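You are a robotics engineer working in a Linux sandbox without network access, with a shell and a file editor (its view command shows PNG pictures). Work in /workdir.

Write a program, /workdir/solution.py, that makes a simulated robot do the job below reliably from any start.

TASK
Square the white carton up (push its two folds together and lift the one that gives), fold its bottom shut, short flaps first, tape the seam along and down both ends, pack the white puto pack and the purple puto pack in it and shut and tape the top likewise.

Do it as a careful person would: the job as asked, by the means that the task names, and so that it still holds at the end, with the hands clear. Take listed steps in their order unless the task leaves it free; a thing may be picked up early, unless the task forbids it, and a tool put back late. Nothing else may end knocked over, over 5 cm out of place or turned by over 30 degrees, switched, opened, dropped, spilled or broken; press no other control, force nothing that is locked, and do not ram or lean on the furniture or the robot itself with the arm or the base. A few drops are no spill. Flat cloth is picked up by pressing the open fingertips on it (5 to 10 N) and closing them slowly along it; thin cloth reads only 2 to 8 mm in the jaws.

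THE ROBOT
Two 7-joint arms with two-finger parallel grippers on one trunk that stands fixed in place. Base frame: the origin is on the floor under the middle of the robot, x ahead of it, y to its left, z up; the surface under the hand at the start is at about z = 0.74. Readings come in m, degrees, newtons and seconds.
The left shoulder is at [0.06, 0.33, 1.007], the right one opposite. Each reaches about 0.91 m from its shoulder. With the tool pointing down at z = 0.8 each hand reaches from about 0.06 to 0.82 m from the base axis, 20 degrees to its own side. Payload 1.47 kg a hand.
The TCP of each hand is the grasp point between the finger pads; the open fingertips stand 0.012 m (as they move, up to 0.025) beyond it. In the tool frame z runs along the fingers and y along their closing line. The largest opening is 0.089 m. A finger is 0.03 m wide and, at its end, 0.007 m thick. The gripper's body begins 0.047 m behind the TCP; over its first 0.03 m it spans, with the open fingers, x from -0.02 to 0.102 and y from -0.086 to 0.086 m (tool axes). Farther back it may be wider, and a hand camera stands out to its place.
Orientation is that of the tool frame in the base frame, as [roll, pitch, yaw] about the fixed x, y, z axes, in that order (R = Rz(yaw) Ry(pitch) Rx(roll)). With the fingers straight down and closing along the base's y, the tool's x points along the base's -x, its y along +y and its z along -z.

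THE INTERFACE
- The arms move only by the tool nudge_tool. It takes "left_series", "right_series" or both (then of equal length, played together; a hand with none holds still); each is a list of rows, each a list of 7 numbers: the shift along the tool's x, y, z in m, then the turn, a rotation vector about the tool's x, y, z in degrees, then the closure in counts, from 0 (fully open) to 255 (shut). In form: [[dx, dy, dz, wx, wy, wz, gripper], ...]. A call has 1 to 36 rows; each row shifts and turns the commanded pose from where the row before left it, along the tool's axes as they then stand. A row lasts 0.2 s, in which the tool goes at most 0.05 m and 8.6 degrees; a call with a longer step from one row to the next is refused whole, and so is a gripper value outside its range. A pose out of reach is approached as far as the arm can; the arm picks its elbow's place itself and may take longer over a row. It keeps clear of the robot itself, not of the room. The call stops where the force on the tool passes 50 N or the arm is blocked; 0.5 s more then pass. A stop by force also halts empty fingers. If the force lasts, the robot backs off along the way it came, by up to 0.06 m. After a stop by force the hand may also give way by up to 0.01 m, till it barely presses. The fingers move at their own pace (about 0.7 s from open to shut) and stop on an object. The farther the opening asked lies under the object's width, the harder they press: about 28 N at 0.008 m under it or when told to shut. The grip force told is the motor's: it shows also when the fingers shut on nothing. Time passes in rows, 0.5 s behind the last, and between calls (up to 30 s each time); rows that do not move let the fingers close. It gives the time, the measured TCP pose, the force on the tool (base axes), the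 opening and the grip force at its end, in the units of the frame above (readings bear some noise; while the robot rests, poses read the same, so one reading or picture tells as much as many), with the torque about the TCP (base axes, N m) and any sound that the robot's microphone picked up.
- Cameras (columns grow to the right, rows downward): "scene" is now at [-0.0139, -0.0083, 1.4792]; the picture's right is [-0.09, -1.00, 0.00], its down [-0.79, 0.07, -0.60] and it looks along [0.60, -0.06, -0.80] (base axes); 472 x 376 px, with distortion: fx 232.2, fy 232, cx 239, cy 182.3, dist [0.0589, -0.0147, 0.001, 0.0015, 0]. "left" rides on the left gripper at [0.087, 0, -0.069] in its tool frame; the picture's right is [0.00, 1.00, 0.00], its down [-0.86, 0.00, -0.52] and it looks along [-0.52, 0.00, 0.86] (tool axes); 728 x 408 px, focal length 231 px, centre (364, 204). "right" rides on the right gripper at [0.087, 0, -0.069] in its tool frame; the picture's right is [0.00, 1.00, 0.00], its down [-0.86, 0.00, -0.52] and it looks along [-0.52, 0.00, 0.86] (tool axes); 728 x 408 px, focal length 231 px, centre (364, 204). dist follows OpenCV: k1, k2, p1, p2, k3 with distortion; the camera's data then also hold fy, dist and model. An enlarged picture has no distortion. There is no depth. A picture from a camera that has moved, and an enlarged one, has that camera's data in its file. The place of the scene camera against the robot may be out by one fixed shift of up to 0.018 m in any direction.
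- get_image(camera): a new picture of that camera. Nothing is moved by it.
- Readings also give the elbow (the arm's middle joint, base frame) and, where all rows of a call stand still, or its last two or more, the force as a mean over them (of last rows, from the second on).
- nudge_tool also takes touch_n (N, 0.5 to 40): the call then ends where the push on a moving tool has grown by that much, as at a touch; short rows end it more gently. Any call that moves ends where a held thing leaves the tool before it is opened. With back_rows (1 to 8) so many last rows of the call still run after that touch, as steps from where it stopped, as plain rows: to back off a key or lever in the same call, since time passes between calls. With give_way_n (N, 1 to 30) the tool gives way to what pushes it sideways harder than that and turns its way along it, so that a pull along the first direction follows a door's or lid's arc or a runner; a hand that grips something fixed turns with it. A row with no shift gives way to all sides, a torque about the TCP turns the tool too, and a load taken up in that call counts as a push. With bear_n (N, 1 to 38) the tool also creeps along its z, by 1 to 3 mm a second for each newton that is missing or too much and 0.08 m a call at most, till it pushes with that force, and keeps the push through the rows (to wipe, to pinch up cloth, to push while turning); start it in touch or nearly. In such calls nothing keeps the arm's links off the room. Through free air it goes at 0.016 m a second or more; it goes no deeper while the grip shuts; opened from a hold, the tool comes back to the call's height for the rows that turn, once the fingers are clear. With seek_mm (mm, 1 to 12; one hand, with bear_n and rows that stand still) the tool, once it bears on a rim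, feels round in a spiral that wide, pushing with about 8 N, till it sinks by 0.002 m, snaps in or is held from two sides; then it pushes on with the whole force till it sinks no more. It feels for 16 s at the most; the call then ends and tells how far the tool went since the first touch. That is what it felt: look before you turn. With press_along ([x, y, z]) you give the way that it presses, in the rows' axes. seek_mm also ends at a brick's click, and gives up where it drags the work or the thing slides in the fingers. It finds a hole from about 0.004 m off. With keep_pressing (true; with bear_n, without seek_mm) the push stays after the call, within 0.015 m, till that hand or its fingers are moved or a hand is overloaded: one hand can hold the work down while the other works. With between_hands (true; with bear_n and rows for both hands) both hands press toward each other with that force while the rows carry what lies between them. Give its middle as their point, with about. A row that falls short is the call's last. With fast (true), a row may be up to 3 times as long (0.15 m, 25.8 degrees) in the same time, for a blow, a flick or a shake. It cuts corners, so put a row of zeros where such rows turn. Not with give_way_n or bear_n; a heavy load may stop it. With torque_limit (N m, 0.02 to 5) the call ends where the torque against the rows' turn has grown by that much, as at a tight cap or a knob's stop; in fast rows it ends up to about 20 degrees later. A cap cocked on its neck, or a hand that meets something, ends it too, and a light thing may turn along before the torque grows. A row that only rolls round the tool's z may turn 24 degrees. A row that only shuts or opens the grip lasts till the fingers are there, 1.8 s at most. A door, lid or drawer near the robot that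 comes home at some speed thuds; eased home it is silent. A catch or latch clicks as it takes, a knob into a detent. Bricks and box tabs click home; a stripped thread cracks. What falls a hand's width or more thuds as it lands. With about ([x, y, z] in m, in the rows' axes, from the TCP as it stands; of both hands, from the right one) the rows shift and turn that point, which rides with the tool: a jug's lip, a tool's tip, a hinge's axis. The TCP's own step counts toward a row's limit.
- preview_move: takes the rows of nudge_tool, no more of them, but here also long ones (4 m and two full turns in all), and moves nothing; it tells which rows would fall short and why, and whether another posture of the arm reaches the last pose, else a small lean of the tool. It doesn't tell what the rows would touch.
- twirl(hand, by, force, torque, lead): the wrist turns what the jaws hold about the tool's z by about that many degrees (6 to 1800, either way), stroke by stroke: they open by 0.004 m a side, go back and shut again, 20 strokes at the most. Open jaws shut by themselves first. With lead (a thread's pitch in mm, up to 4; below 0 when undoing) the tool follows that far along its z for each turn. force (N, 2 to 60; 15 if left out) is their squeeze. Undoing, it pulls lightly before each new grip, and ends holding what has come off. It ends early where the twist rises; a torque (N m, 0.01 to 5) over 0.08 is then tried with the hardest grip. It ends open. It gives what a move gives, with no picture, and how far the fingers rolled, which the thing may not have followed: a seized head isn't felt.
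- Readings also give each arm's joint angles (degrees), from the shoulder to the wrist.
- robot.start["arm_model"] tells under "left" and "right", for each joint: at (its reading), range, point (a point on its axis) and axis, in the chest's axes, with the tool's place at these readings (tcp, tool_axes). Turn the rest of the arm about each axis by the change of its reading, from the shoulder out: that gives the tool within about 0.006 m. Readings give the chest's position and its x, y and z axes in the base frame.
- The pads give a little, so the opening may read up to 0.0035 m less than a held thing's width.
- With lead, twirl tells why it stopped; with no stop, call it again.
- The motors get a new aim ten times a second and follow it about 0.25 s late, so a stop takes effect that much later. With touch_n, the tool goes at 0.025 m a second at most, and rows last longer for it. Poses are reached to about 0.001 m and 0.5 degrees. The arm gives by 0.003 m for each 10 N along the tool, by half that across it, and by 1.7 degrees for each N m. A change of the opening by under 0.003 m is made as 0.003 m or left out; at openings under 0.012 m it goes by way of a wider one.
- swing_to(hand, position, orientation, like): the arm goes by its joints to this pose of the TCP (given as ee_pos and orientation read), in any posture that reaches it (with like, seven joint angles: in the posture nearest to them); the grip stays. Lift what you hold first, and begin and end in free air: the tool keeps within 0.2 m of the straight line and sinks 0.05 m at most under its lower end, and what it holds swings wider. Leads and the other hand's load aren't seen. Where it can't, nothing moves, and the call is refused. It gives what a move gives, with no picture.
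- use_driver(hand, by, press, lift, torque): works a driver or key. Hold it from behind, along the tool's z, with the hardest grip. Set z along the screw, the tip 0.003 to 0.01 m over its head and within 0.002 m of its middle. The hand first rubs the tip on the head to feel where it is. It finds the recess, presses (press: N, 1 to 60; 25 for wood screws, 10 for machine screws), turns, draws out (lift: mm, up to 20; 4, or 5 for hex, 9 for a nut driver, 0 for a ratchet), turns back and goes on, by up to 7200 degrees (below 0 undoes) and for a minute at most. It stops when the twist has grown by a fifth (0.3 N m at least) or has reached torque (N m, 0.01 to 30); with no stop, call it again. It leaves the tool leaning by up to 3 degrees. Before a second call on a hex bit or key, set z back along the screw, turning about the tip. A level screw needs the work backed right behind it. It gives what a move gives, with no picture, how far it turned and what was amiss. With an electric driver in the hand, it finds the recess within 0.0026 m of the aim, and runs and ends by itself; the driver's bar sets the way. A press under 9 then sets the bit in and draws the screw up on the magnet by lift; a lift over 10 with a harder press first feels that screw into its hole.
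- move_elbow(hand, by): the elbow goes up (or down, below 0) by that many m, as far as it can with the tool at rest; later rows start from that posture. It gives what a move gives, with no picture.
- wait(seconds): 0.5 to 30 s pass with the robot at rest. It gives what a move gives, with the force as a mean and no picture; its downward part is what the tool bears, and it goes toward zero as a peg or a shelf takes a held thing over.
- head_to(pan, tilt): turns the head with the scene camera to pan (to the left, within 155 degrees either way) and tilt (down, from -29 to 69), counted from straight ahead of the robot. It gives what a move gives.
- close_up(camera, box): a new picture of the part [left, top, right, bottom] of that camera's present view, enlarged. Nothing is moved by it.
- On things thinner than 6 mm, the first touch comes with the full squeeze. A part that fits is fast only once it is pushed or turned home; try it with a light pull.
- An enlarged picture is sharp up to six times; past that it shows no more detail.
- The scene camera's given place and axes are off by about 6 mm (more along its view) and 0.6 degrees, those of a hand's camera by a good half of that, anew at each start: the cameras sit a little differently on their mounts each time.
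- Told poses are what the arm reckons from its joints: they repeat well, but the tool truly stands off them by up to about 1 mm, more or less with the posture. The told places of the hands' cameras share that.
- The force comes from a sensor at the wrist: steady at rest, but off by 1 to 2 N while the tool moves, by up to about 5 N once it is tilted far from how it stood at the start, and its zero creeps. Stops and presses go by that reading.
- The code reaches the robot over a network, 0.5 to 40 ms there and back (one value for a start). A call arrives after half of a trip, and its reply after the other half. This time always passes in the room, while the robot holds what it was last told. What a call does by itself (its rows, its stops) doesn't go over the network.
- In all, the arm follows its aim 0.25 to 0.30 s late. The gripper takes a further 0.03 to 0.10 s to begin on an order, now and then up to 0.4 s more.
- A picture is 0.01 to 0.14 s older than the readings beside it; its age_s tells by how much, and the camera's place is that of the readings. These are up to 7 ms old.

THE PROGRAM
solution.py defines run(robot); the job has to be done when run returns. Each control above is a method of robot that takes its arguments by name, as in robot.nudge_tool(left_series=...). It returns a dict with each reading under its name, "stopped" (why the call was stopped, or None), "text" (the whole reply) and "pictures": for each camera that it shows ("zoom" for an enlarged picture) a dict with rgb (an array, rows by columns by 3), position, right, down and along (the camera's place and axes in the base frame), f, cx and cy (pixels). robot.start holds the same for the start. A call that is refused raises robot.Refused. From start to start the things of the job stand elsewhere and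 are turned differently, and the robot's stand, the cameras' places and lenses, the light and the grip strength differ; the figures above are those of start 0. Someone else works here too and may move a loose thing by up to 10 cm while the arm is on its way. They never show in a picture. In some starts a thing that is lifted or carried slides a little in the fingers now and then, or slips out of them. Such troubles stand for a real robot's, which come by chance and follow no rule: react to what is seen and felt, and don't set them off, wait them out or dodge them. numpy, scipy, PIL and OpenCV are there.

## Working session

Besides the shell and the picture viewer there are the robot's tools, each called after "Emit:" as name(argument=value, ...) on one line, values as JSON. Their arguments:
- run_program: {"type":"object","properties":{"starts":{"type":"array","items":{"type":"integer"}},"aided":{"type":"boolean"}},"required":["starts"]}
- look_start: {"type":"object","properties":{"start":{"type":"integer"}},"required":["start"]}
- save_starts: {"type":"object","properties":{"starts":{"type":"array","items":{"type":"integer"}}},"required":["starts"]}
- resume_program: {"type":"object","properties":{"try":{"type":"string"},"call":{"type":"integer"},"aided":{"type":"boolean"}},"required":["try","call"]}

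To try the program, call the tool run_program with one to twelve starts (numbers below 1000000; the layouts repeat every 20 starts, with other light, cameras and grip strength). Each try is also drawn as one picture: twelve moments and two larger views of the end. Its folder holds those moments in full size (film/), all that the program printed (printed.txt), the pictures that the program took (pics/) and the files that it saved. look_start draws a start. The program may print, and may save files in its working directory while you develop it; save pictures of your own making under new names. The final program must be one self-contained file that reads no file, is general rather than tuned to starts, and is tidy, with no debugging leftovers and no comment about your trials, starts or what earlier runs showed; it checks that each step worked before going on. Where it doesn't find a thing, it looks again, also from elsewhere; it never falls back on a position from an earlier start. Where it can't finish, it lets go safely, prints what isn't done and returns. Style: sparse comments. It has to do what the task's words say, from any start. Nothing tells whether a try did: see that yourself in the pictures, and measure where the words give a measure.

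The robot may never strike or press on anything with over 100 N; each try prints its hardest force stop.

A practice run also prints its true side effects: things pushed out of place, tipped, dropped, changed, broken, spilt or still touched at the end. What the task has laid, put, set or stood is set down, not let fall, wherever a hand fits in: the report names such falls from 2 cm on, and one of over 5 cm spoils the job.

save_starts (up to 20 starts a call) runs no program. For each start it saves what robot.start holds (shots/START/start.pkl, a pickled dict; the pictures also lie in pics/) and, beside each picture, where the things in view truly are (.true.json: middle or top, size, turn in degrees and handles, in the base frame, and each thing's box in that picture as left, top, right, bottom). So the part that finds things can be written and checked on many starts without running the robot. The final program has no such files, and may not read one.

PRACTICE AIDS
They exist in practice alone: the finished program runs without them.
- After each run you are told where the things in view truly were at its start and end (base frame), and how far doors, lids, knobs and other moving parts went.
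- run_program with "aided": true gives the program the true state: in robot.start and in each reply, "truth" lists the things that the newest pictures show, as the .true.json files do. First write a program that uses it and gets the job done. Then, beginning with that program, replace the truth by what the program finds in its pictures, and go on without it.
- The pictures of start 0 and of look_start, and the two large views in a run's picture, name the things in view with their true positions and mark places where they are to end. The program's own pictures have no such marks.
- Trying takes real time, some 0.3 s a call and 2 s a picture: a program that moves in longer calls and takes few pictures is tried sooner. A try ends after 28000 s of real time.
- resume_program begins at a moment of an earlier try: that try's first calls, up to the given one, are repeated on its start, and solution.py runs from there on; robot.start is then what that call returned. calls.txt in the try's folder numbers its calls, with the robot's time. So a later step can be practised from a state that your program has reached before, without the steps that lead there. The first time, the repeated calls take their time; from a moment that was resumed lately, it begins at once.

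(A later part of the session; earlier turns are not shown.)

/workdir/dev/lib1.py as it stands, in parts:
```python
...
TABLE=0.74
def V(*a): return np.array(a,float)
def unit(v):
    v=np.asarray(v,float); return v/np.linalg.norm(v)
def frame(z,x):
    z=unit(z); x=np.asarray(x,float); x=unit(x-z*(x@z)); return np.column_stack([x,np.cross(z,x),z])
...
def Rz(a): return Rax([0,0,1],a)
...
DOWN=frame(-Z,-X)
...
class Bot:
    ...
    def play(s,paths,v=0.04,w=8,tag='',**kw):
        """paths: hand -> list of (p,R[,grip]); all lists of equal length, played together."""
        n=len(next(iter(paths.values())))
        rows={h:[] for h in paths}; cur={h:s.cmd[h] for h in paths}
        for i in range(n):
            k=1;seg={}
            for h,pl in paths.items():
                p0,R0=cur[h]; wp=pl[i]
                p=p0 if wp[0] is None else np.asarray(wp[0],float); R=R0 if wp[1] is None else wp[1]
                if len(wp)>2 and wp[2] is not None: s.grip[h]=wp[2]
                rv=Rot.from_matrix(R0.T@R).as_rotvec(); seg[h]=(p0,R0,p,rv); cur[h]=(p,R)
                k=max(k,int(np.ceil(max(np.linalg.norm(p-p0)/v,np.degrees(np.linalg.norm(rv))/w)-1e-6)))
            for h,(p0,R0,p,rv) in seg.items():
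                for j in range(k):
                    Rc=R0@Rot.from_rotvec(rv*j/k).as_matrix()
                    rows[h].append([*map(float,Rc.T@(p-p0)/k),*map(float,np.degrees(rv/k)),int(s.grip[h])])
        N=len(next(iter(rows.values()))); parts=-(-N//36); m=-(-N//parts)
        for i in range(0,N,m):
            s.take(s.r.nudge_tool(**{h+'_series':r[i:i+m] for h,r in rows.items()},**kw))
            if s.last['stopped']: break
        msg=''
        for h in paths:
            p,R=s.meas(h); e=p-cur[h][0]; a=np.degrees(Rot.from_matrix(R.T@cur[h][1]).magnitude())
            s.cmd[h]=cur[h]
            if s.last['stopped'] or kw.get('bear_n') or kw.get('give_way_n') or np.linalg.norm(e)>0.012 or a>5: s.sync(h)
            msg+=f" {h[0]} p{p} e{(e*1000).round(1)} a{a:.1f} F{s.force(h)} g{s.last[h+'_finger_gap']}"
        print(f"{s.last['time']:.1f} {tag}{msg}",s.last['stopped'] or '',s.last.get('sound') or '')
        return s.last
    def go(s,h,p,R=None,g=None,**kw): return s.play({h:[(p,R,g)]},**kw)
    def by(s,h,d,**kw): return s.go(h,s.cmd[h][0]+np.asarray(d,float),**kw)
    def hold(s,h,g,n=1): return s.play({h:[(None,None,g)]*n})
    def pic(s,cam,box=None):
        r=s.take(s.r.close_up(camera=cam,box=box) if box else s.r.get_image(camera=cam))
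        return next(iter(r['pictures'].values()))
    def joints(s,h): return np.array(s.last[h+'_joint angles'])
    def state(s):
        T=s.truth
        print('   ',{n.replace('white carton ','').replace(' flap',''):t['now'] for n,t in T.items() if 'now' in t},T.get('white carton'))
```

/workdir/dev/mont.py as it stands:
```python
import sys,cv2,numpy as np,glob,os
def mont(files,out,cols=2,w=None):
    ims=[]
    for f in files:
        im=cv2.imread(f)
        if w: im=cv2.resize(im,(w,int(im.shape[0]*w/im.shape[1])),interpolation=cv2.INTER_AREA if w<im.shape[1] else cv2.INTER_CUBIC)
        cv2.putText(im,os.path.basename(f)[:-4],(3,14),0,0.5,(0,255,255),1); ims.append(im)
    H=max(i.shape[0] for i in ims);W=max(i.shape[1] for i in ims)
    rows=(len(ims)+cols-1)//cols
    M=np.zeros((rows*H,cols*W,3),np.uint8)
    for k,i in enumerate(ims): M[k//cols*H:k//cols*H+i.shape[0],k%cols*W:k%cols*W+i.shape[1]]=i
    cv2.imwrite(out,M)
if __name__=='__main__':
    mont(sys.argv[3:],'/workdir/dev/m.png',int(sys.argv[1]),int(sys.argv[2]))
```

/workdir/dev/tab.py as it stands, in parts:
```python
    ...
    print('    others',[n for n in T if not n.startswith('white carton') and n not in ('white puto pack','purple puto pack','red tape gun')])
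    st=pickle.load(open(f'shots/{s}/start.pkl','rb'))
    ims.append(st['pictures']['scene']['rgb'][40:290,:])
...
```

View /workdir/dev/m.png

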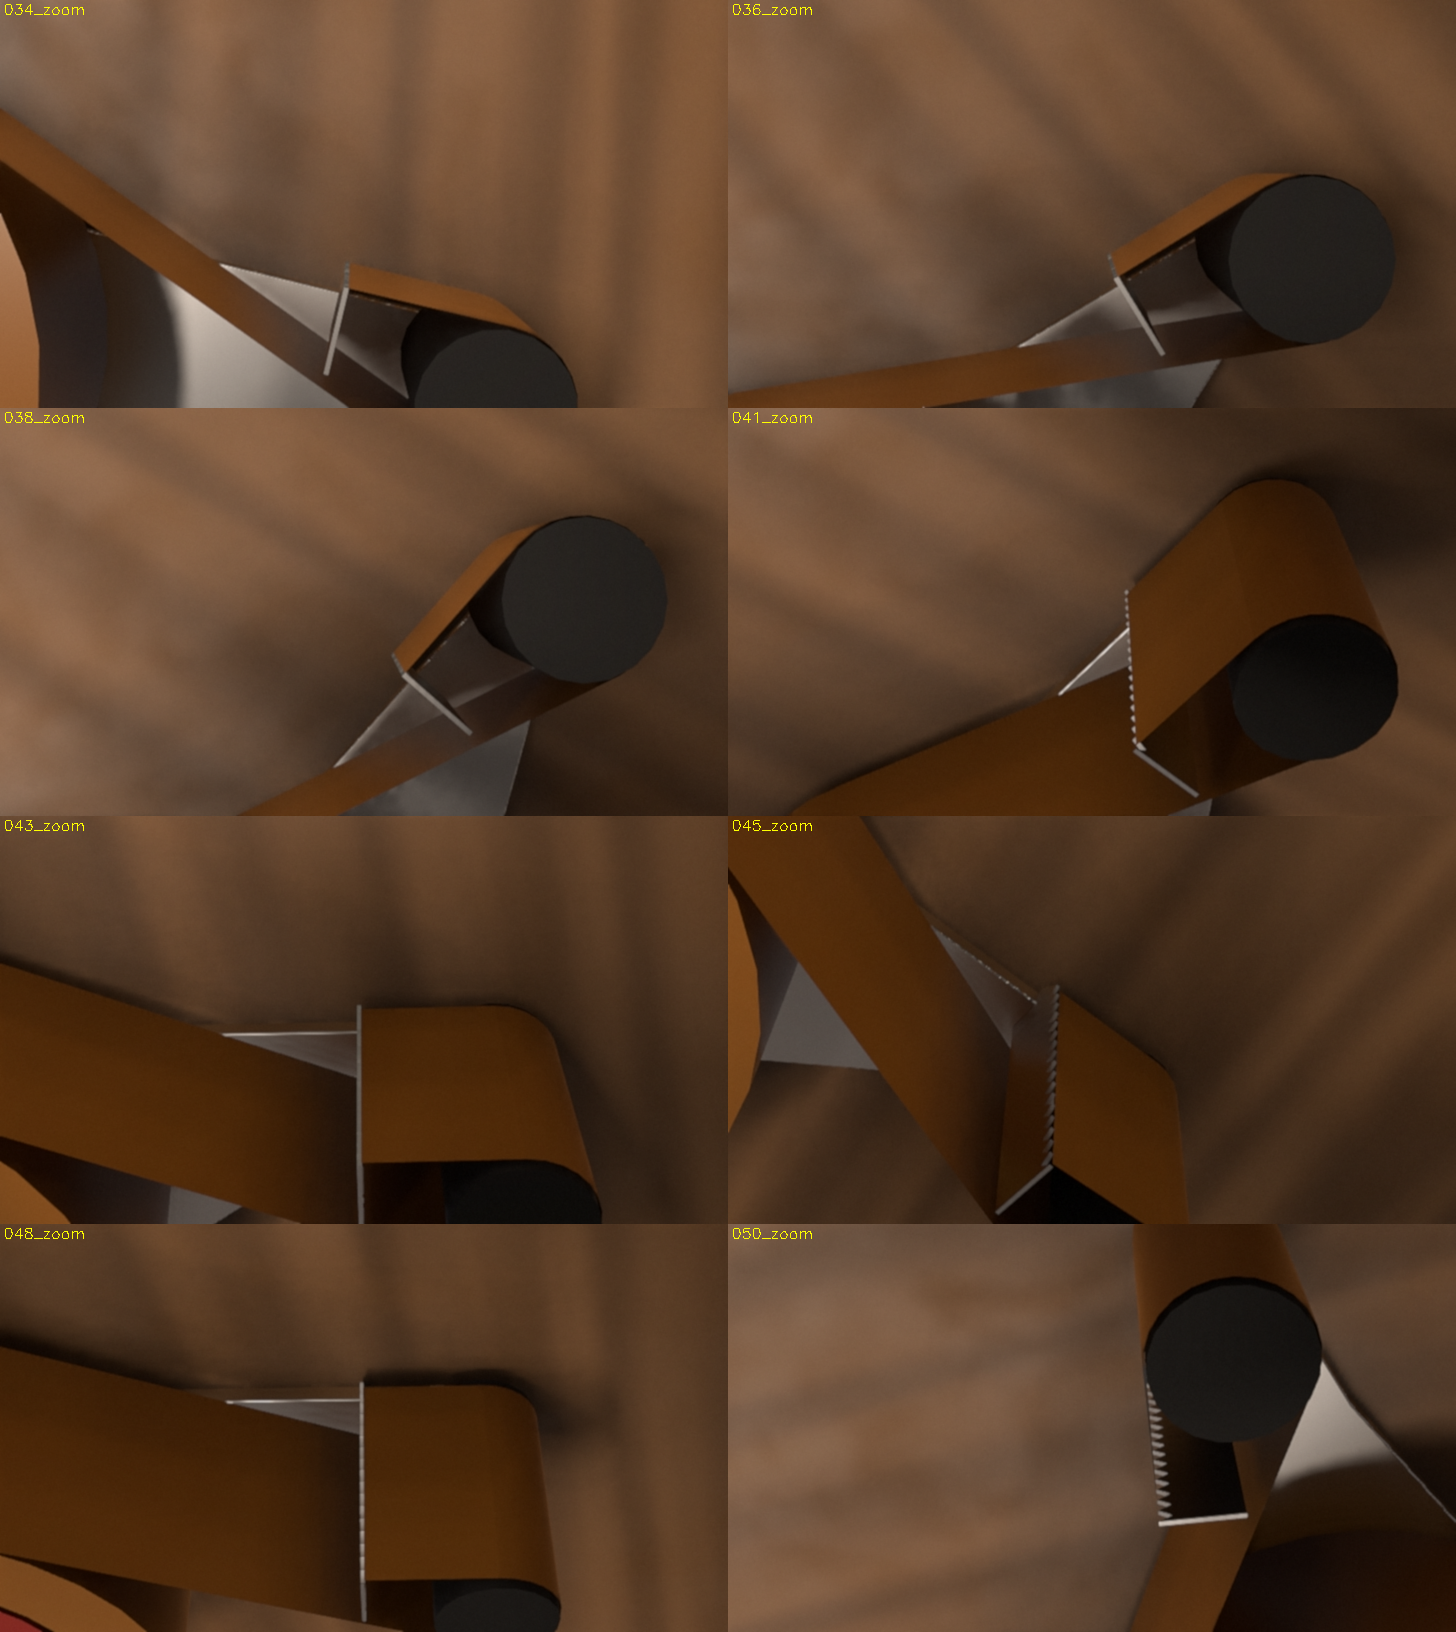

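```bash
cd /workdir && head -22 runs/005_start0/printed.txt | cut -c1-260; cat > dev/cam.py <<'E'
import json,numpy as np,cv2
np.set_printoptions(precision=4,suppress=True,linewidth=160)
def load(f):
    c=json.load(open(f[:-4]+'.json')); c={k:(np.array(v) if isinstance(v,list) else v) for k,v in c.items()}
    c['rgb']=cv2.imread(f)[...,::-1].copy(); return c
def ray(c,u,v):
    x,y=(u-c['cx'])/c['f'],(v-c['cy'])/c.get('fy',c['f'])
    if 'dist' in c:
        x,y=cv2.undistortPoints(np.array([[[x,y]]],float),np.eye(3),c['dist'])[0,0]
    d=c['along']+x*c['right']+y*c['down']; return d/np.linalg.norm(d)
def onz(c,u,v,z):
    d=ray(c,u,v); return c['position']+d*(z-c['position'][2])/d[2]
def tri(obs):
    A=np.zeros((3,3));b=np.zeros(3)
    for c,u,v in obs:
        d=ray(c,u,v);P=np.eye(3)-np.outer(d,d);A+=P;b+=P@c['position']
    return np.linalg.solve(A,b)
def proj(c,P):
    P=np.asarray(P,float)-c['position']; x=P@c['right']/(P@c['along']); y=P@c['down']/(P@c['along'])
    if 'dist' in c:
        k1,k2,p1,p2,k3=c['dist']; r2=x*x+y*y; k=1+k1*r2+k2*r2*r2
        x,y=x*k+2*p1*x*y+p2*(r2+2*x*x),y*k+p1*(r2+2*y*y)+2*p2*x*y
    return np.stack([c['cx']+c['f']*x,c['cy']+c.get('fy',c['f'])*y],-1)
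E
cat > dev/g.py <<'E'
import sys; sys.path.insert(0,'dev')
from cam import *
L=lambda n:load(f'runs/005_start0/pics/{n}_zoom.png')
M=lambda n:load(f'runs/004_start0/pics/{n}_zoom.png')
a=np.radians(28);R=np.array([[np.cos(a),-np.sin(a),0],[np.sin(a),np.cos(a),0],[0,0,1]]);G=np.array([0.6,-0.454,0.74])
g=lambda p:(p-G)@R
print('roller top',g(tri([(L('036'),1312-728,259),(L('038'),584,599-408),(L('041'),1315-728,687-408),(L('050'),1233-728,1362-1224)])))
print('blade tip top',g(tri([(L('034'),346,289),(L('036'),1116-728,279),(L('038'),404,675-408),(L('041'),1136-728,750-408),(L('045'),1050-728,1167-816),(L('050'),1159-728,1524-1224)])))
print('blade base top',g(tri([(L('034'),326,374),(L('036'),1163-728,354),(L('038'),471,733-408),(L('041'),1197-728,795-408),(L('045'),997-728,1213-816),(L('050'),1247-728,1515-1224)])))
print('blade tip bottom',g(tri([(L('034'),348,265),(L('036'),1109-728,255),(L('041'),1127-728,591-408),(L('043'),359,1006-816),(L('045'),1056-728,986-816),(L('048'),361,1383-1224)])))
for u,v in ((502,599),(667,599),(584,516),(584,682)): print(g(onz(L('038'),u,v-408,0.795)))
print('hub',g(tri([(M('004'),290,270),(M('006'),994-728,290),(M('008'),363,692-408),(M('011'),1165-728,640-408),(M('015'),1108-728,1087-816)])))
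c=M('004')
for n,u,v,z in (('roll',198,267,.795),('roll',384,267,.795),('roll',290,358,.795),('red',227,267,.795),('red',355,267,.795),('plate',315,140,.742),('plate',270,143,.742),('plate',231,175,.742),('plate',226,370,.742),('h',222,168,.785),('h',260,168,.785)): print(n,g(onz(c,u,v,z)))
print('handle end',g(tri([(M('011'),818-728,645-408),(M('013'),112,1045-816)])),g(tri([(M('011'),1052-728,662-408),(M('013'),326,1058-816)])),g(tri([(M('011'),1052-728,605-408),(M('013'),326,1007-816)])))
# ortho view of gun
c=load('runs/003_start0/pics/007_right.png')
for z in (0.742,0.785):
  xs,ys=np.meshgrid(np.arange(-0.18,0.18,0.0005),np.arange(0.09,-0.09,-0.0005))
  P=np.stack([xs,ys,np.full_like(xs,z-0.74)],-1)@R.T+G
  uv=proj(c,P).astype(np.float32); im=cv2.remap(c['rgb'],uv[...,0]-.5,uv[...,1]-.5,cv2.INTER_CUBIC)
  im=np.clip(im*1.8,0,255).astype(np.uint8)
  for k in range(0,720,40): cv2.line(im,(k,0),(k,6),(255,255,0),1)
  im[::40,::4]=255; im[::4,::40]=255
  cv2.imwrite(f'dev/o{z}.png',im[...,::-1])
E
python3 dev/g.py; python3 dev/mont.py 1 900 dev/o0.742.png dev/o0.785.png
```

```text
2.0  l p[0.349  0.2995 0.8497] e[-1.  -0.5 -0.3] a0.1 F[-0.2  0.2  0.1] g0.0  
3.0  l p[0.3489 0.2994 0.7798] e[-1.1 -0.6 -0.2] a0.3 F[ 0.  -0.1  0. ] g0.0  
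4.5  l p[0.3496 0.2999 0.7645] e[-0.4 -0.1 34.5] a0.1 F[0.1 0.  0.2] g0.0 stopped in row 5 (left hand): the force on the tool changed by as much as was asked; the commanded pose now lies on the row's line, as far along as the tool got 
time: 4.5
left_ee_pos: [0.3496, 0.2999, 0.7645]
left_orientation: [179.9, -0.1, -180.0]
left_wrist_force: [0.1, 0.0, 0.2]
left_wrist_torque: [0.01, 0.0, 0.0]
left_finger_gap: 0.0
left_grip_force: 19.9
left_joint angles: [31.6, -6.7, -27.9, 165.1, -8.9, 21.2, -167.7]
left_elbow: [0.0829, 0.3451, 1.303]
right_ee_pos: [0.419, -0.1967, 1.0454]
right_orientation: [-179.9, 0.0, -180.0]
right_wrist_force: [-0.1, 0.0, 0.0]
right_wrist_torque: [0.0, -0.02, 0.01]
right_finger_gap: 0.0887
right_grip_force: 0.0
right_joint angles: [81.4, -31.1, -48.1, 121.8, -23.0, 80.9, -138.5]
right_elbow: [0.0799, -0.456, 1.276]
left joints allow a turn about the tool's z of: [10.0, -350.0]
chest position: [0.0, 0.0, 1.007]
roller top [ 0.1386 -0.053   0.0572]
blade tip top [ 0.1283 -0.0271  0.0587]
blade base top [ 0.1199 -0.0368  0.0588]
blade tip bottom [ 0.1279 -0.0277  0.007 ]
[ 0.1381 -0.0412  0.055 ]
[ 0.1381 -0.0655  0.055 ]
[ 0.1503 -0.0532  0.055 ]
[ 0.1258 -0.0534  0.055 ]
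hub [0.0379 0.0077 0.059 ]
roll [ 0.0334 -0.0472  0.055 ]
roll [0.0422 0.0618 0.055 ]
roll [0.0928 0.0014 0.055 ]
red [ 0.0348 -0.0301  0.055 ]
red [0.0408 0.045  0.055 ]
plate [-0.0365  0.0223  0.002 ]
plate [-0.0372 -0.0084  0.002 ]
plate [-0.0178 -0.0373  0.002 ]
plate [ 0.1198 -0.0565  0.002 ]
h [-0.0231 -0.0295  0.045 ]
h [-0.0212 -0.0068  0.045 ]
handle end [-0.1601 -0.0207  0.0385] [-0.0242 -0.0276  0.0451] [-0.024  -0.0067  0.019 ]
```

View /workdir/dev/m.png

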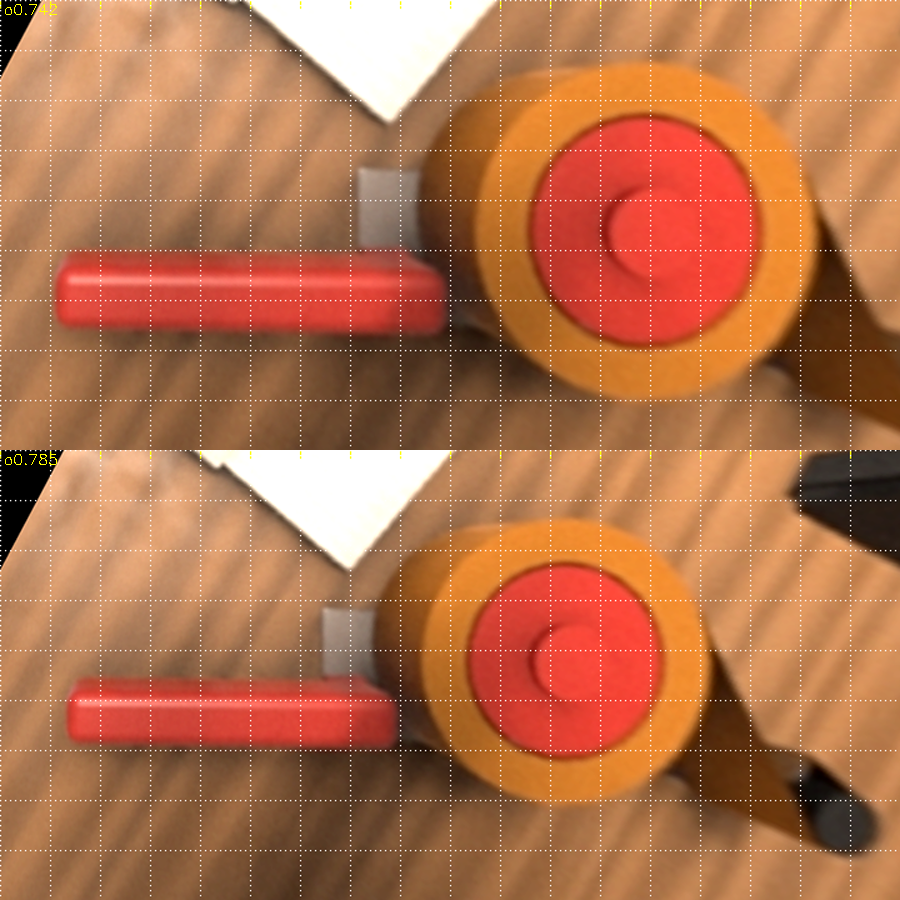

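```bash
cd /workdir && sed -n 23,36p runs/005_start0/printed.txt | cut -c1-130; sed -i "s/s.last\['stopped'\] or '',s.last.get('sound') or '')/(s.last['stopped'] or '')[:70],s.last.get('sound') or '')/" dev/lib1.py; cat dev/lib1.py > solution.py; cat >> solution.py <<'E'

def run(robot):
    b=Bot(robot)
    T=b.truth['white carton']; c=V(*T['centre'][:2],TABLE); u=Rz(T['yaw'])@X; v=np.cross(Z,u)
    # gripper portraits
    b.play({'left':[([0.5,0.15,1.0],frame(unit([0,-0.856,-0.517]),Z))],'right':[([0.5,-0.17,1.0],DOWN)]})
    b.pic('left',[164,90,564,314])
    b.go('right',None,Rz(-90)@DOWN); b.pic('left',[164,90,564,314])
    b.hold('right',95); b.pic('left',[164,90,564,314])
    b.hold('right',255); b.pic('left',[164,90,564,314])
    RL=frame(-Z*np.cos(.7)+u*np.sin(.7),-v); RR=frame(-Z*np.cos(.7)-u*np.sin(.7),-v)
    L=lambda p,R=RL:(p-R[:,2]*0.0245,R,255)
    Rr=lambda p,R=RR:(p-R[:,2]*0.0245,R,255)
    b.play({'left':[L(c-0.125*u+0.15*Z),L(c-0.125*u+0.02*Z)],'right':[Rr(c+0.28*u+0.15*Z),Rr(c+0.28*u+0.02*Z)]})
    b.pic('scene'); b.state()
    b.by('left',-0.03*Z,touch_n=3,v=0.004); b.by('left',0.001*Z)
    b.by('right',-0.03*Z,touch_n=3,v=0.004); b.by('right',0.001*Z)
    b.by('left',0.012*u,v=0.004); b.state()
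    b.by('right',-0.035*u,touch_n=5,v=0.004); b.state()
    b.pic('scene',[200,110,400,270]);b.pic('right')
E
```

```text
chest axes: [[1.0, 0.0, 0.0], [0.0, 1.0, 0.0], [0.0, 0.0, 1.0]]
head pan, tilt: [-5.4, 53.0]
stopped in row 5 (left hand): the force on the tool changed by as much as was asked; the commanded pose now lies on the row's line
5.7  l p[0.3496 0.2998 0.7645] e[ 0.  -0.1  0. ] a0.0 F[0.  0.1 0.4] g0.0  
6.5  l p[0.3496 0.2997 0.7644] e[ 0.  -0.2  3.9] a0.0 F[-5.1  1.  13. ] g0.0  
7.6  l p[0.3496 0.2997 0.7644] e[ 0.  -0.2  3.9] a0.0 F[-5.1  1.  12.9] g0.0  
8.8  l p[0.3496 0.2997 0.7644] e[ 0.  -0.2  3.9] a0.0 F[-5.1  0.9 12.9] g0.0  
9.6  l p[0.3496 0.2997 0.7644] e[ 0.  -0.2  1.9] a0.0 F[-2.6  0.5  6.6] g0.0  
10.4  l p[0.3496 0.2997 0.7645] e[ 0.  -0.2  0. ] a0.0 F[ 0.1 -0.3  0.5] g0.0  
11.1  l p[0.3491 0.2995 0.7844] e[-0.5 -0.4 -0.1] a0.1 F[0.2 0.1 0. ] g0.0  
12.5  l p[0.3492 0.2995 0.7844] e[-0.4 -0.4 -0.1] a0.0 F[ 0.1  0.1 -0.1] g0.0887  
15.1  l p[0.3493 0.2995 0.7523] e[-0.7 -0.5 22.3] a0.1 F[0.2 0.6 0.9] g0.0887 stopped in row 10 (left hand): the force on the tool
15.8  l p[0.3487 0.2996 0.772 ] e[-0.6  0.1 -0.3] a0.1 F[-0.1  0.1  0. ] g0.0887  
16.8  l p[0.3489 0.2995 0.772 ] e[-0.4  0.  -0.3] a0.1 F[ 0.2  0.  -0.1] g0.0669  
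```

Emit:
run_program(starts=[6], aided=true)

```text
start 6: the program ran to its end; ended at 23 s after 18 calls; force stops 0; side effects: none; picture: runs/006_start6/film.png
truly, at the start (base frame, m): white carton middle [0.516, -0.015, 0.741], turned -90.0 degrees; white puto pack middle [0.546, 0.17, 0.762], turned -2.0 degrees; white carton inside top [0.471, -0.015, 0.818], turned -90.0 degrees; purple puto pack middle [0.616, 0.321, 0.762], turned -161.0 degrees; white carton back bottom flap middle [0.428, -0.165, 0.75], turned to 0.0 degrees (shut 90.0, open 0.0); white carton back wall middle [0.516, -0.165, 0.75], turned to 178.0 degrees (shut 90.0, open 0.0); white carton front bottom flap middle [0.428, -0.015, 0.741], turned to 0.0 degrees (shut 90.0, open 0.0); white carton back top flap middle [0.604, -0.165, 0.75], turned to 0.0 degrees (shut 90.0, open 0.0); white carton left bottom flap middle [0.431, 0.02, 0.748], turned to 0.0 degrees (shut 90.0, open 0.0); white carton left wall middle [0.516, 0.02, 0.748], turned to 2.0 degrees (shut 90.0, open 0.0); white carton front top flap middle [0.604, -0.015, 0.741], turned to 0.0 degrees (shut 90.0, open 0.0); white carton left top flap middle [0.601, 0.02, 0.748], turned to 0.0 degrees (shut 90.0, open 0.0); red tape gun middle [0.54, -0.416, 0.769], turned 10.0 degrees
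truly, at the end (base frame, m): white carton middle [0.516, -0.015, 0.741], turned -90.0 degrees; white puto pack middle [0.546, 0.17, 0.762], turned -2.0 degrees; white carton inside top [0.471, -0.015, 0.818], turned -90.0 degrees; purple puto pack middle [0.616, 0.321, 0.762], turned -161.0 degrees; white carton back wall middle [0.516, -0.165, 0.75], turned to 178.0 degrees (shut 90.0, open 0.0); white carton left wall middle [0.516, 0.02, 0.748], turned to 2.0 degrees (shut 90.0, open 0.0); white carton back bottom flap middle [0.428, -0.165, 0.75], turned to 0.0 degrees (shut 90.0, open 0.0); white carton back top flap middle [0.604, -0.165, 0.75], turned to 0.0 degrees (shut 90.0, open 0.0); white carton left bottom flap middle [0.431, 0.02, 0.748], turned to 0.0 degrees (shut 90.0, open 0.0); white carton left top flap middle [0.601, 0.02, 0.748], turned to 0.0 degrees (shut 90.0, open 0.0); red tape gun middle [0.54, -0.416, 0.769], turned 10.0 degrees; white carton front bottom flap middle [0.428, -0.015, 0.741], turned to 0.0 degrees (shut 90.0, open 0.0); white carton front top flap middle [0.604, -0.015, 0.741], turned to 0.0 degrees (shut 90.0, open 0.0); carton leaflet middle [0.885, -0.09, 0.873], turned -90.0 degrees
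truly, parts that move: white carton back bottom flap turns from 90 (shut) to 0 (open) degrees: 0 at the start, 0 to 0 on the way, 0 at the end; white carton back wall turns from 90 (shut) to 0 (open) degrees: 178 at the start, 178 to 178 on the way, 178 at the end; white carton front bottom flap turns from 90 (shut) to 0 (open) degrees: 0 at the start, 0 to 0 on the way, 0 at the end; white carton back top flap turns from 90 (shut) to 0 (open) degrees: 0 at the start, 0 to 0 on the way, 0 at the end; white carton left bottom flap turns from 90 (shut) to 0 (open) degrees: 0 at the start, 0 to 0 on the way, 0 at the end; white carton left wall turns from 90 (shut) to 0 (open) degrees: 2 at the start, 2 to 2 on the way, 2 at the end; white carton front top flap turns from 90 (shut) to 0 (open) degrees: 0 at the start, 0 to 0 on the way, 0 at the end; white carton left top flap turns from 90 (shut) to 0 (open) degrees: 0 at the start, 0 to 0 on the way, 0 at the end
3.3  l p[0.5004 0.151  0.9996] e[ 0.4  1.  -0.4] a0.1 F[ 0.5 -0.2 -1.3] g0.0888 r p[ 0.5008 -0.1707  0.9994] e[ 0.8 -0.7 -0.6] a0.1 F[-0.1  0.4 -0.4] g0.0888  
6.3  r p[ 0.5003 -0.1705  0.9988] e[ 0.3 -0.5 -1.2] a0.2 F[-0.2  0.3  0. ] g0.0888  
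7.4  r p[ 0.5004 -0.1705  0.9988] e[ 0.4 -0.5 -1.2] a0.2 F[-0.2  0.4  0.1] g0.056  
8.6  r p[ 0.5004 -0.1705  0.9988] e[ 0.4 -0.5 -1.2] a0.2 F[-0.2  0.3  0. ] g0.0  
14.1  l p[0.5124 0.1301 0.9275] e[ -3.6   4.3 148.8] a18.2 F[ 0.9 -0.4 -1. ] g0.0 r p[ 0.5126 -0.283   0.9263] e[ -3.4  27.8 147.6] a19.8 F[-0.2 -0.2 -0.2] g0.0 stopped in row 12 (right hand): the arm was blocked (forearm on someth 
    {'back bottom': 0.0, 'back wall': 178.0, 'front bottom': 0.0, 'back top': 0.0, 'left bottom': 0.0, 'left wall': 2.0, 'front top': 0.0, 'left top': 0.0} {'name': 'white carton', 'centre': [0.516, -0.015, 0.741], 'size': [0.22, 0.1, 0.003], 'yaw': -90.0, 'tilt': 0, 'foot_top_z': [0.74, 0.743]}
16.3  l p[0.5128 0.1298 0.8977] e[ 0.4 -0.3  0.2] a0.1 F[ 0.5 -0.4 -0.8] g0.0  
17.0  l p[0.5124 0.13   0.8985] e[ 0.  -0.1  0. ] a0.0 F[ 0.5 -0.8 -0.9] g0.0  
19.2  r p[ 0.5118 -0.2834  0.8957] e[-0.8 -0.4 -0.6] a0.0 F[-0.2 -0.2 -0.4] g0.0  
19.9  r p[ 0.5128 -0.283   0.8969] e[ 0.2  0.  -0.4] a0.0 F[-0.3 -0.5 -0.2] g0.0  
21.1  l p[0.5128 0.118  0.8985] e[ 0.4 -0.1  0. ] a0.1 F[ 0.8 -0.1 -0.8] g0.0  
    {'back bottom': 0.0, 'back wall': 178.0, 'front bottom': 0.0, 'back top': 0.0, 'left bottom': 0.0, 'left wall': 2.0, 'front top': 0.0, 'left top': 0.0} {'name': 'white carton', 'centre': [0.516, -0.015, 0.741], 'size': [0.22, 0.1, 0.003], 'yaw': -90.0, 'tilt': 0, 'foot_top_z': [0.74, 0.743]}
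23.4  r p[ 0.5118 -0.2476  0.8968] e[-0.8  0.4 -0.5] a0.0 F[-0.2 -0.2 -0.3] g0.0  
    {'back bottom': 0.0, 'back wall': 178.0, 'front bottom': 0.0, 'back top': 0.0, 'left bottom': 0.0, 'left wall': 2.0, 'front top': 0.0, 'left top': 0.0} {'name': 'white carton', 'centre': [0.516, -0.015, 0.741], 'size': [0.22, 0.1, 0.003], 'yaw': -90.0, 'tilt': 0, 'foot_top_z': [0.74, 0.743]}
```

```bash
cd /workdir && python3 dev/mont.py 2 728 $(ls runs/006_start6/pics/*.png | tail -n +4)
```

```text
(no output)
```

View /workdir/dev/m.png

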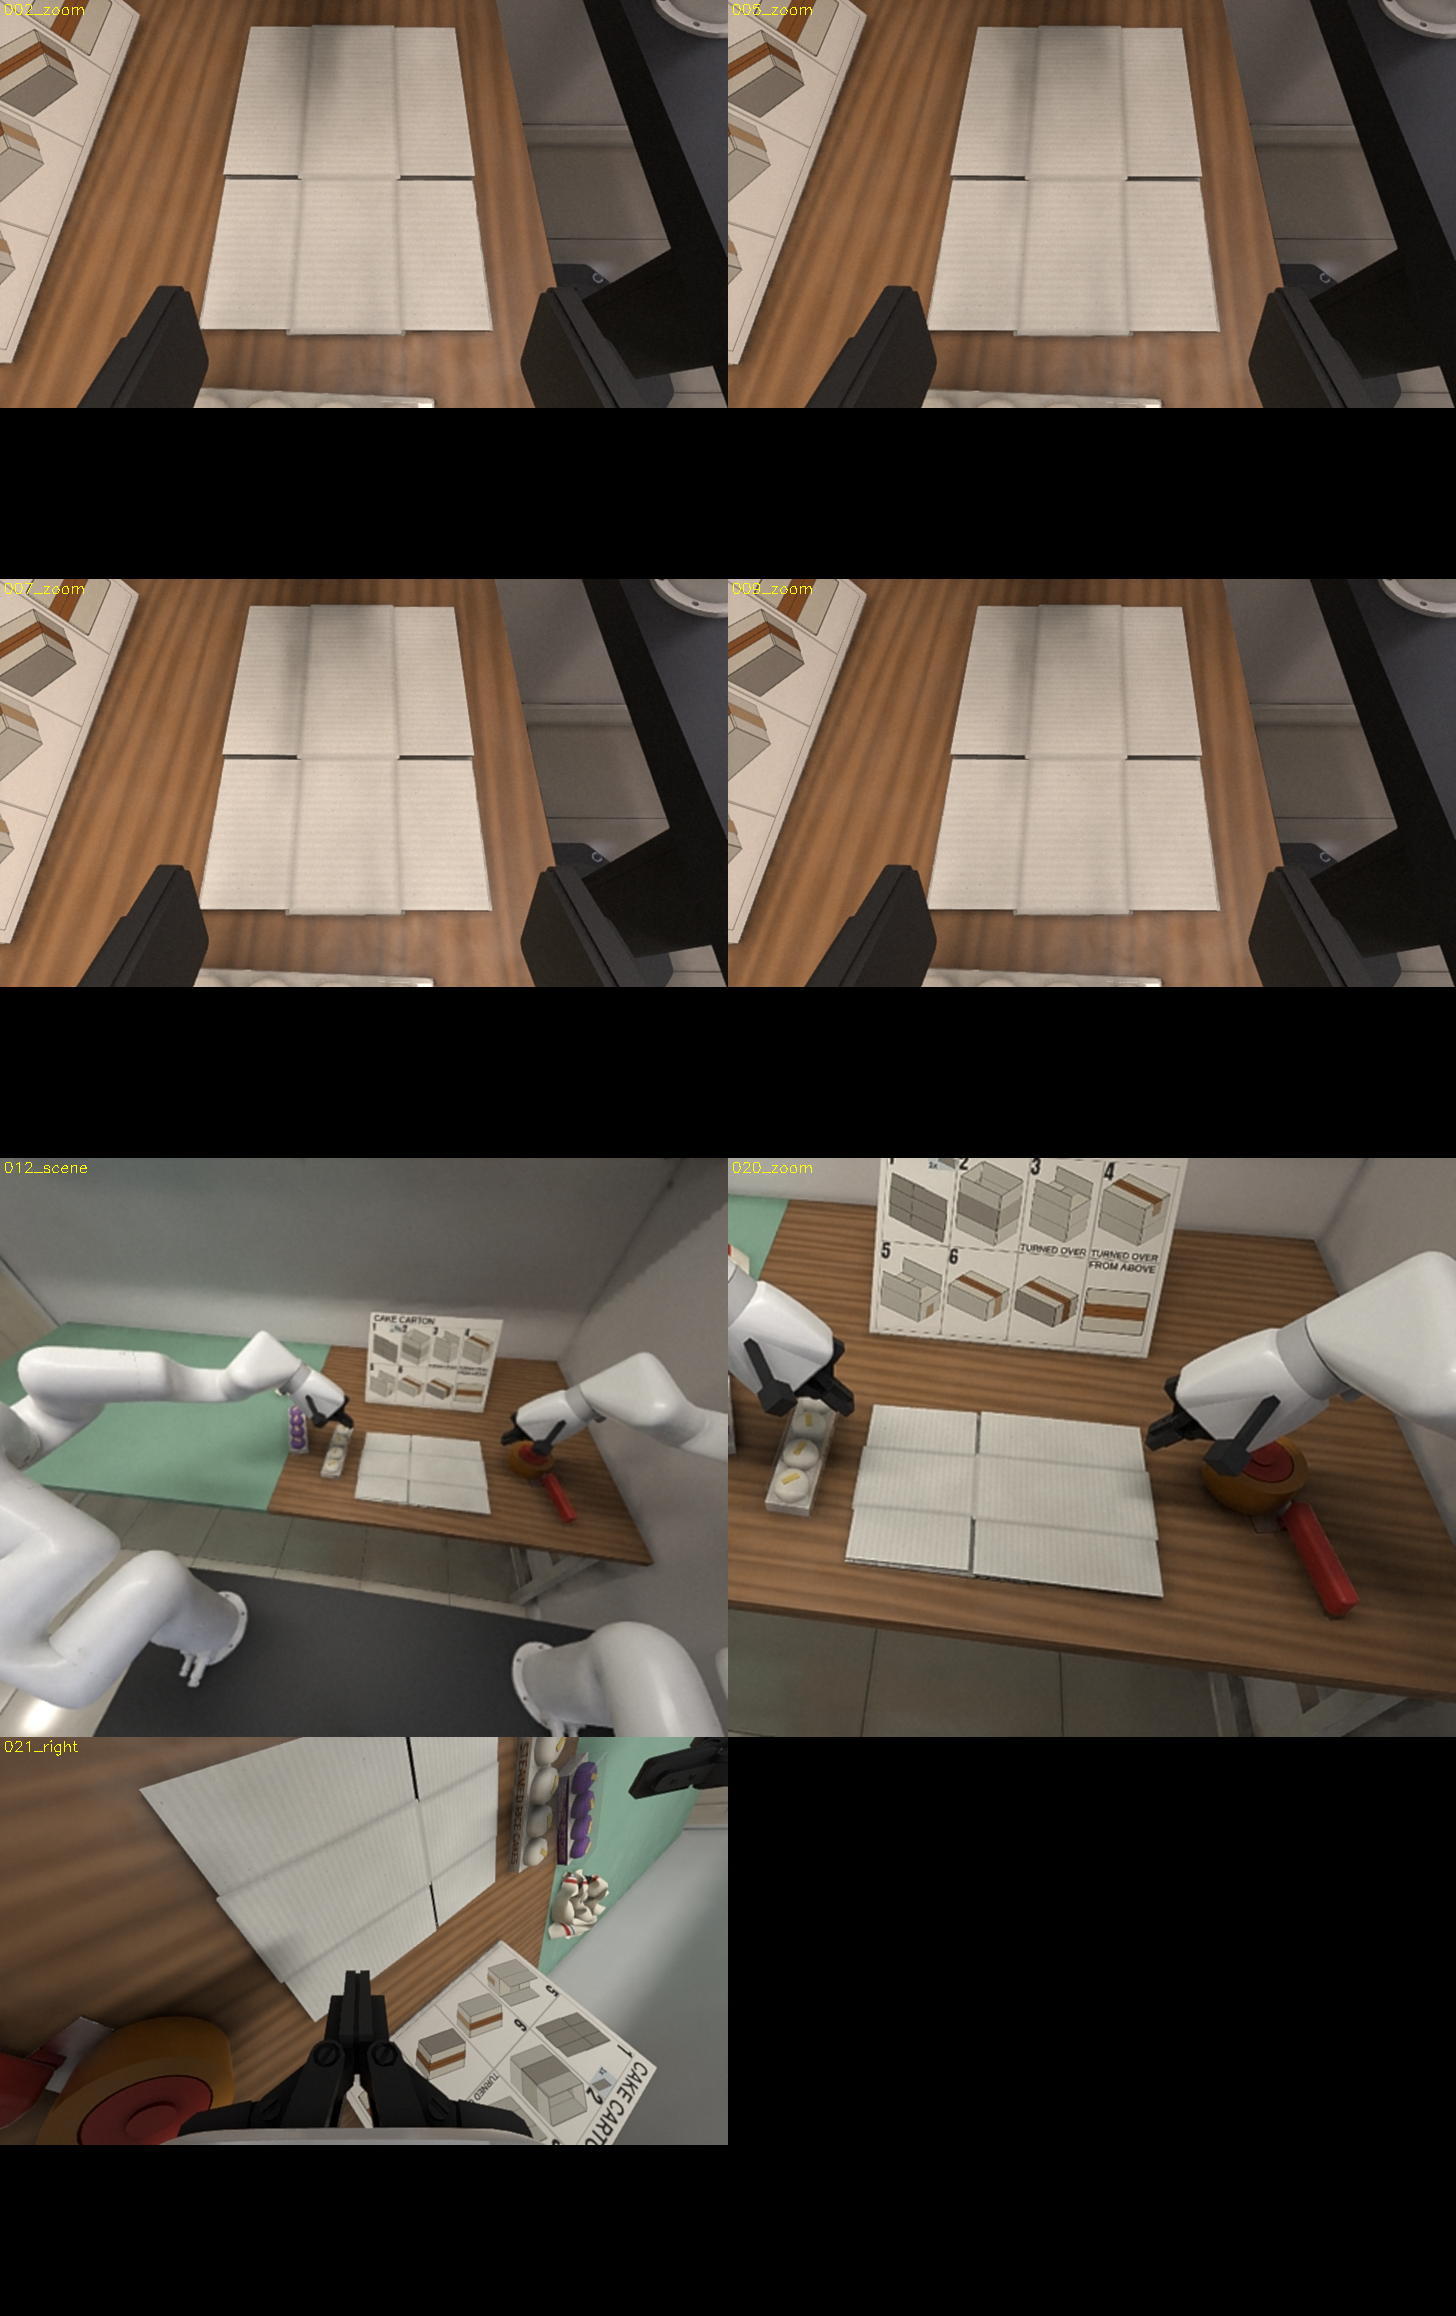

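```bash
cd /workdir && cat > dev/top.py <<'E'
import sys,pickle; sys.path.insert(0,'dev')
from cam import *
def ortho(c,z=0.74,res=0.004,x=(1.15,0.1),y=(0.6,-0.95)):
    ys,xs=np.meshgrid(np.arange(y[0],y[1],-res),np.arange(x[0],x[1],-res))
    uv=proj(c,np.stack([xs,ys,np.full_like(xs,z)],-1)).astype(np.float32)
    return cv2.remap(c['rgb'],uv[...,0]-.5,uv[...,1]-.5,cv2.INTER_CUBIC)
if __name__=='__main__':
  ims=[]
  for s in (1,2,3,5,6,7,8,9,10,11,14,15):
    c=pickle.load(open(f'shots/{s}/start.pkl','rb'))['pictures']['scene']
    im=ortho(c); im=np.clip(im*(130/im.mean()),0,255).astype(np.uint8)
    im[12::25,::3]=(255,255,0); im[::3,::25]=(255,255,0); im[:,150]=(255,0,0); im[162]=(255,0,0)
    cv2.putText(im,str(s),(3,14),0,0.5,(0,255,255),2); ims.append(im)
  cv2.imwrite('dev/m.png',np.vstack([np.hstack(ims[i*4:i*4+4]) for i in range(3)])[...,::-1])
  for s in range(20):
    for cn in ('scene','left','right'):
      for t in json.load(open(f'shots/{s}/pics/000_{cn}.true.json'))['things']:
        if t['name']=='carton leaflet': print(s,t['centre'],t['yaw'],t['size']); break
      else: continue
      break
E
python3 dev/top.py; grep -h "blocked" -r runs/006_start6/ | head -3 | cut -c1-400; cat runs/006_start6/calls.txt | sed -n 8,11p
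```

```text
2 [0.715, -0.232, 0.873] -88.0 [0.42, 0.193, 0.265]
3 [0.735, -0.09, 0.873] -90.0 [0.42, 0.193, 0.265]
5 [0.747, -0.157, 0.873] -89.0 [0.42, 0.193, 0.265]
7 [0.835, 0.035, 0.873] -92.0 [0.42, 0.193, 0.265]
11 [0.712, -0.129, 0.873] -74.0 [0.42, 0.193, 0.265]
12 [0.71, -0.187, 0.873] -92.0 [0.42, 0.193, 0.265]
13 [0.823, -0.116, 0.873] -105.0 [0.42, 0.193, 0.265]
14 [0.761, -0.111, 0.873] -102.0 [0.42, 0.193, 0.265]
17 [0.823, -0.268, 0.873] -106.0 [0.42, 0.193, 0.265]
18 [0.749, -0.047, 0.873] -99.0 [0.42, 0.193, 0.265]
14.1  l p[0.5124 0.1301 0.9275] e[ -3.6   4.3 148.8] a18.2 F[ 0.9 -0.4 -1. ] g0.0 r p[ 0.5126 -0.283   0.9263] e[ -3.4  27.8 147.6] a19.8 F[-0.2 -0.2 -0.2] g0.0 stopped in row 12 (right hand): the arm was blocked (forearm on someth 
8 8.6 s close_up
9 14.1 s nudge_tool
10 14.2 s get_image
11 16.3 s nudge_tool
```

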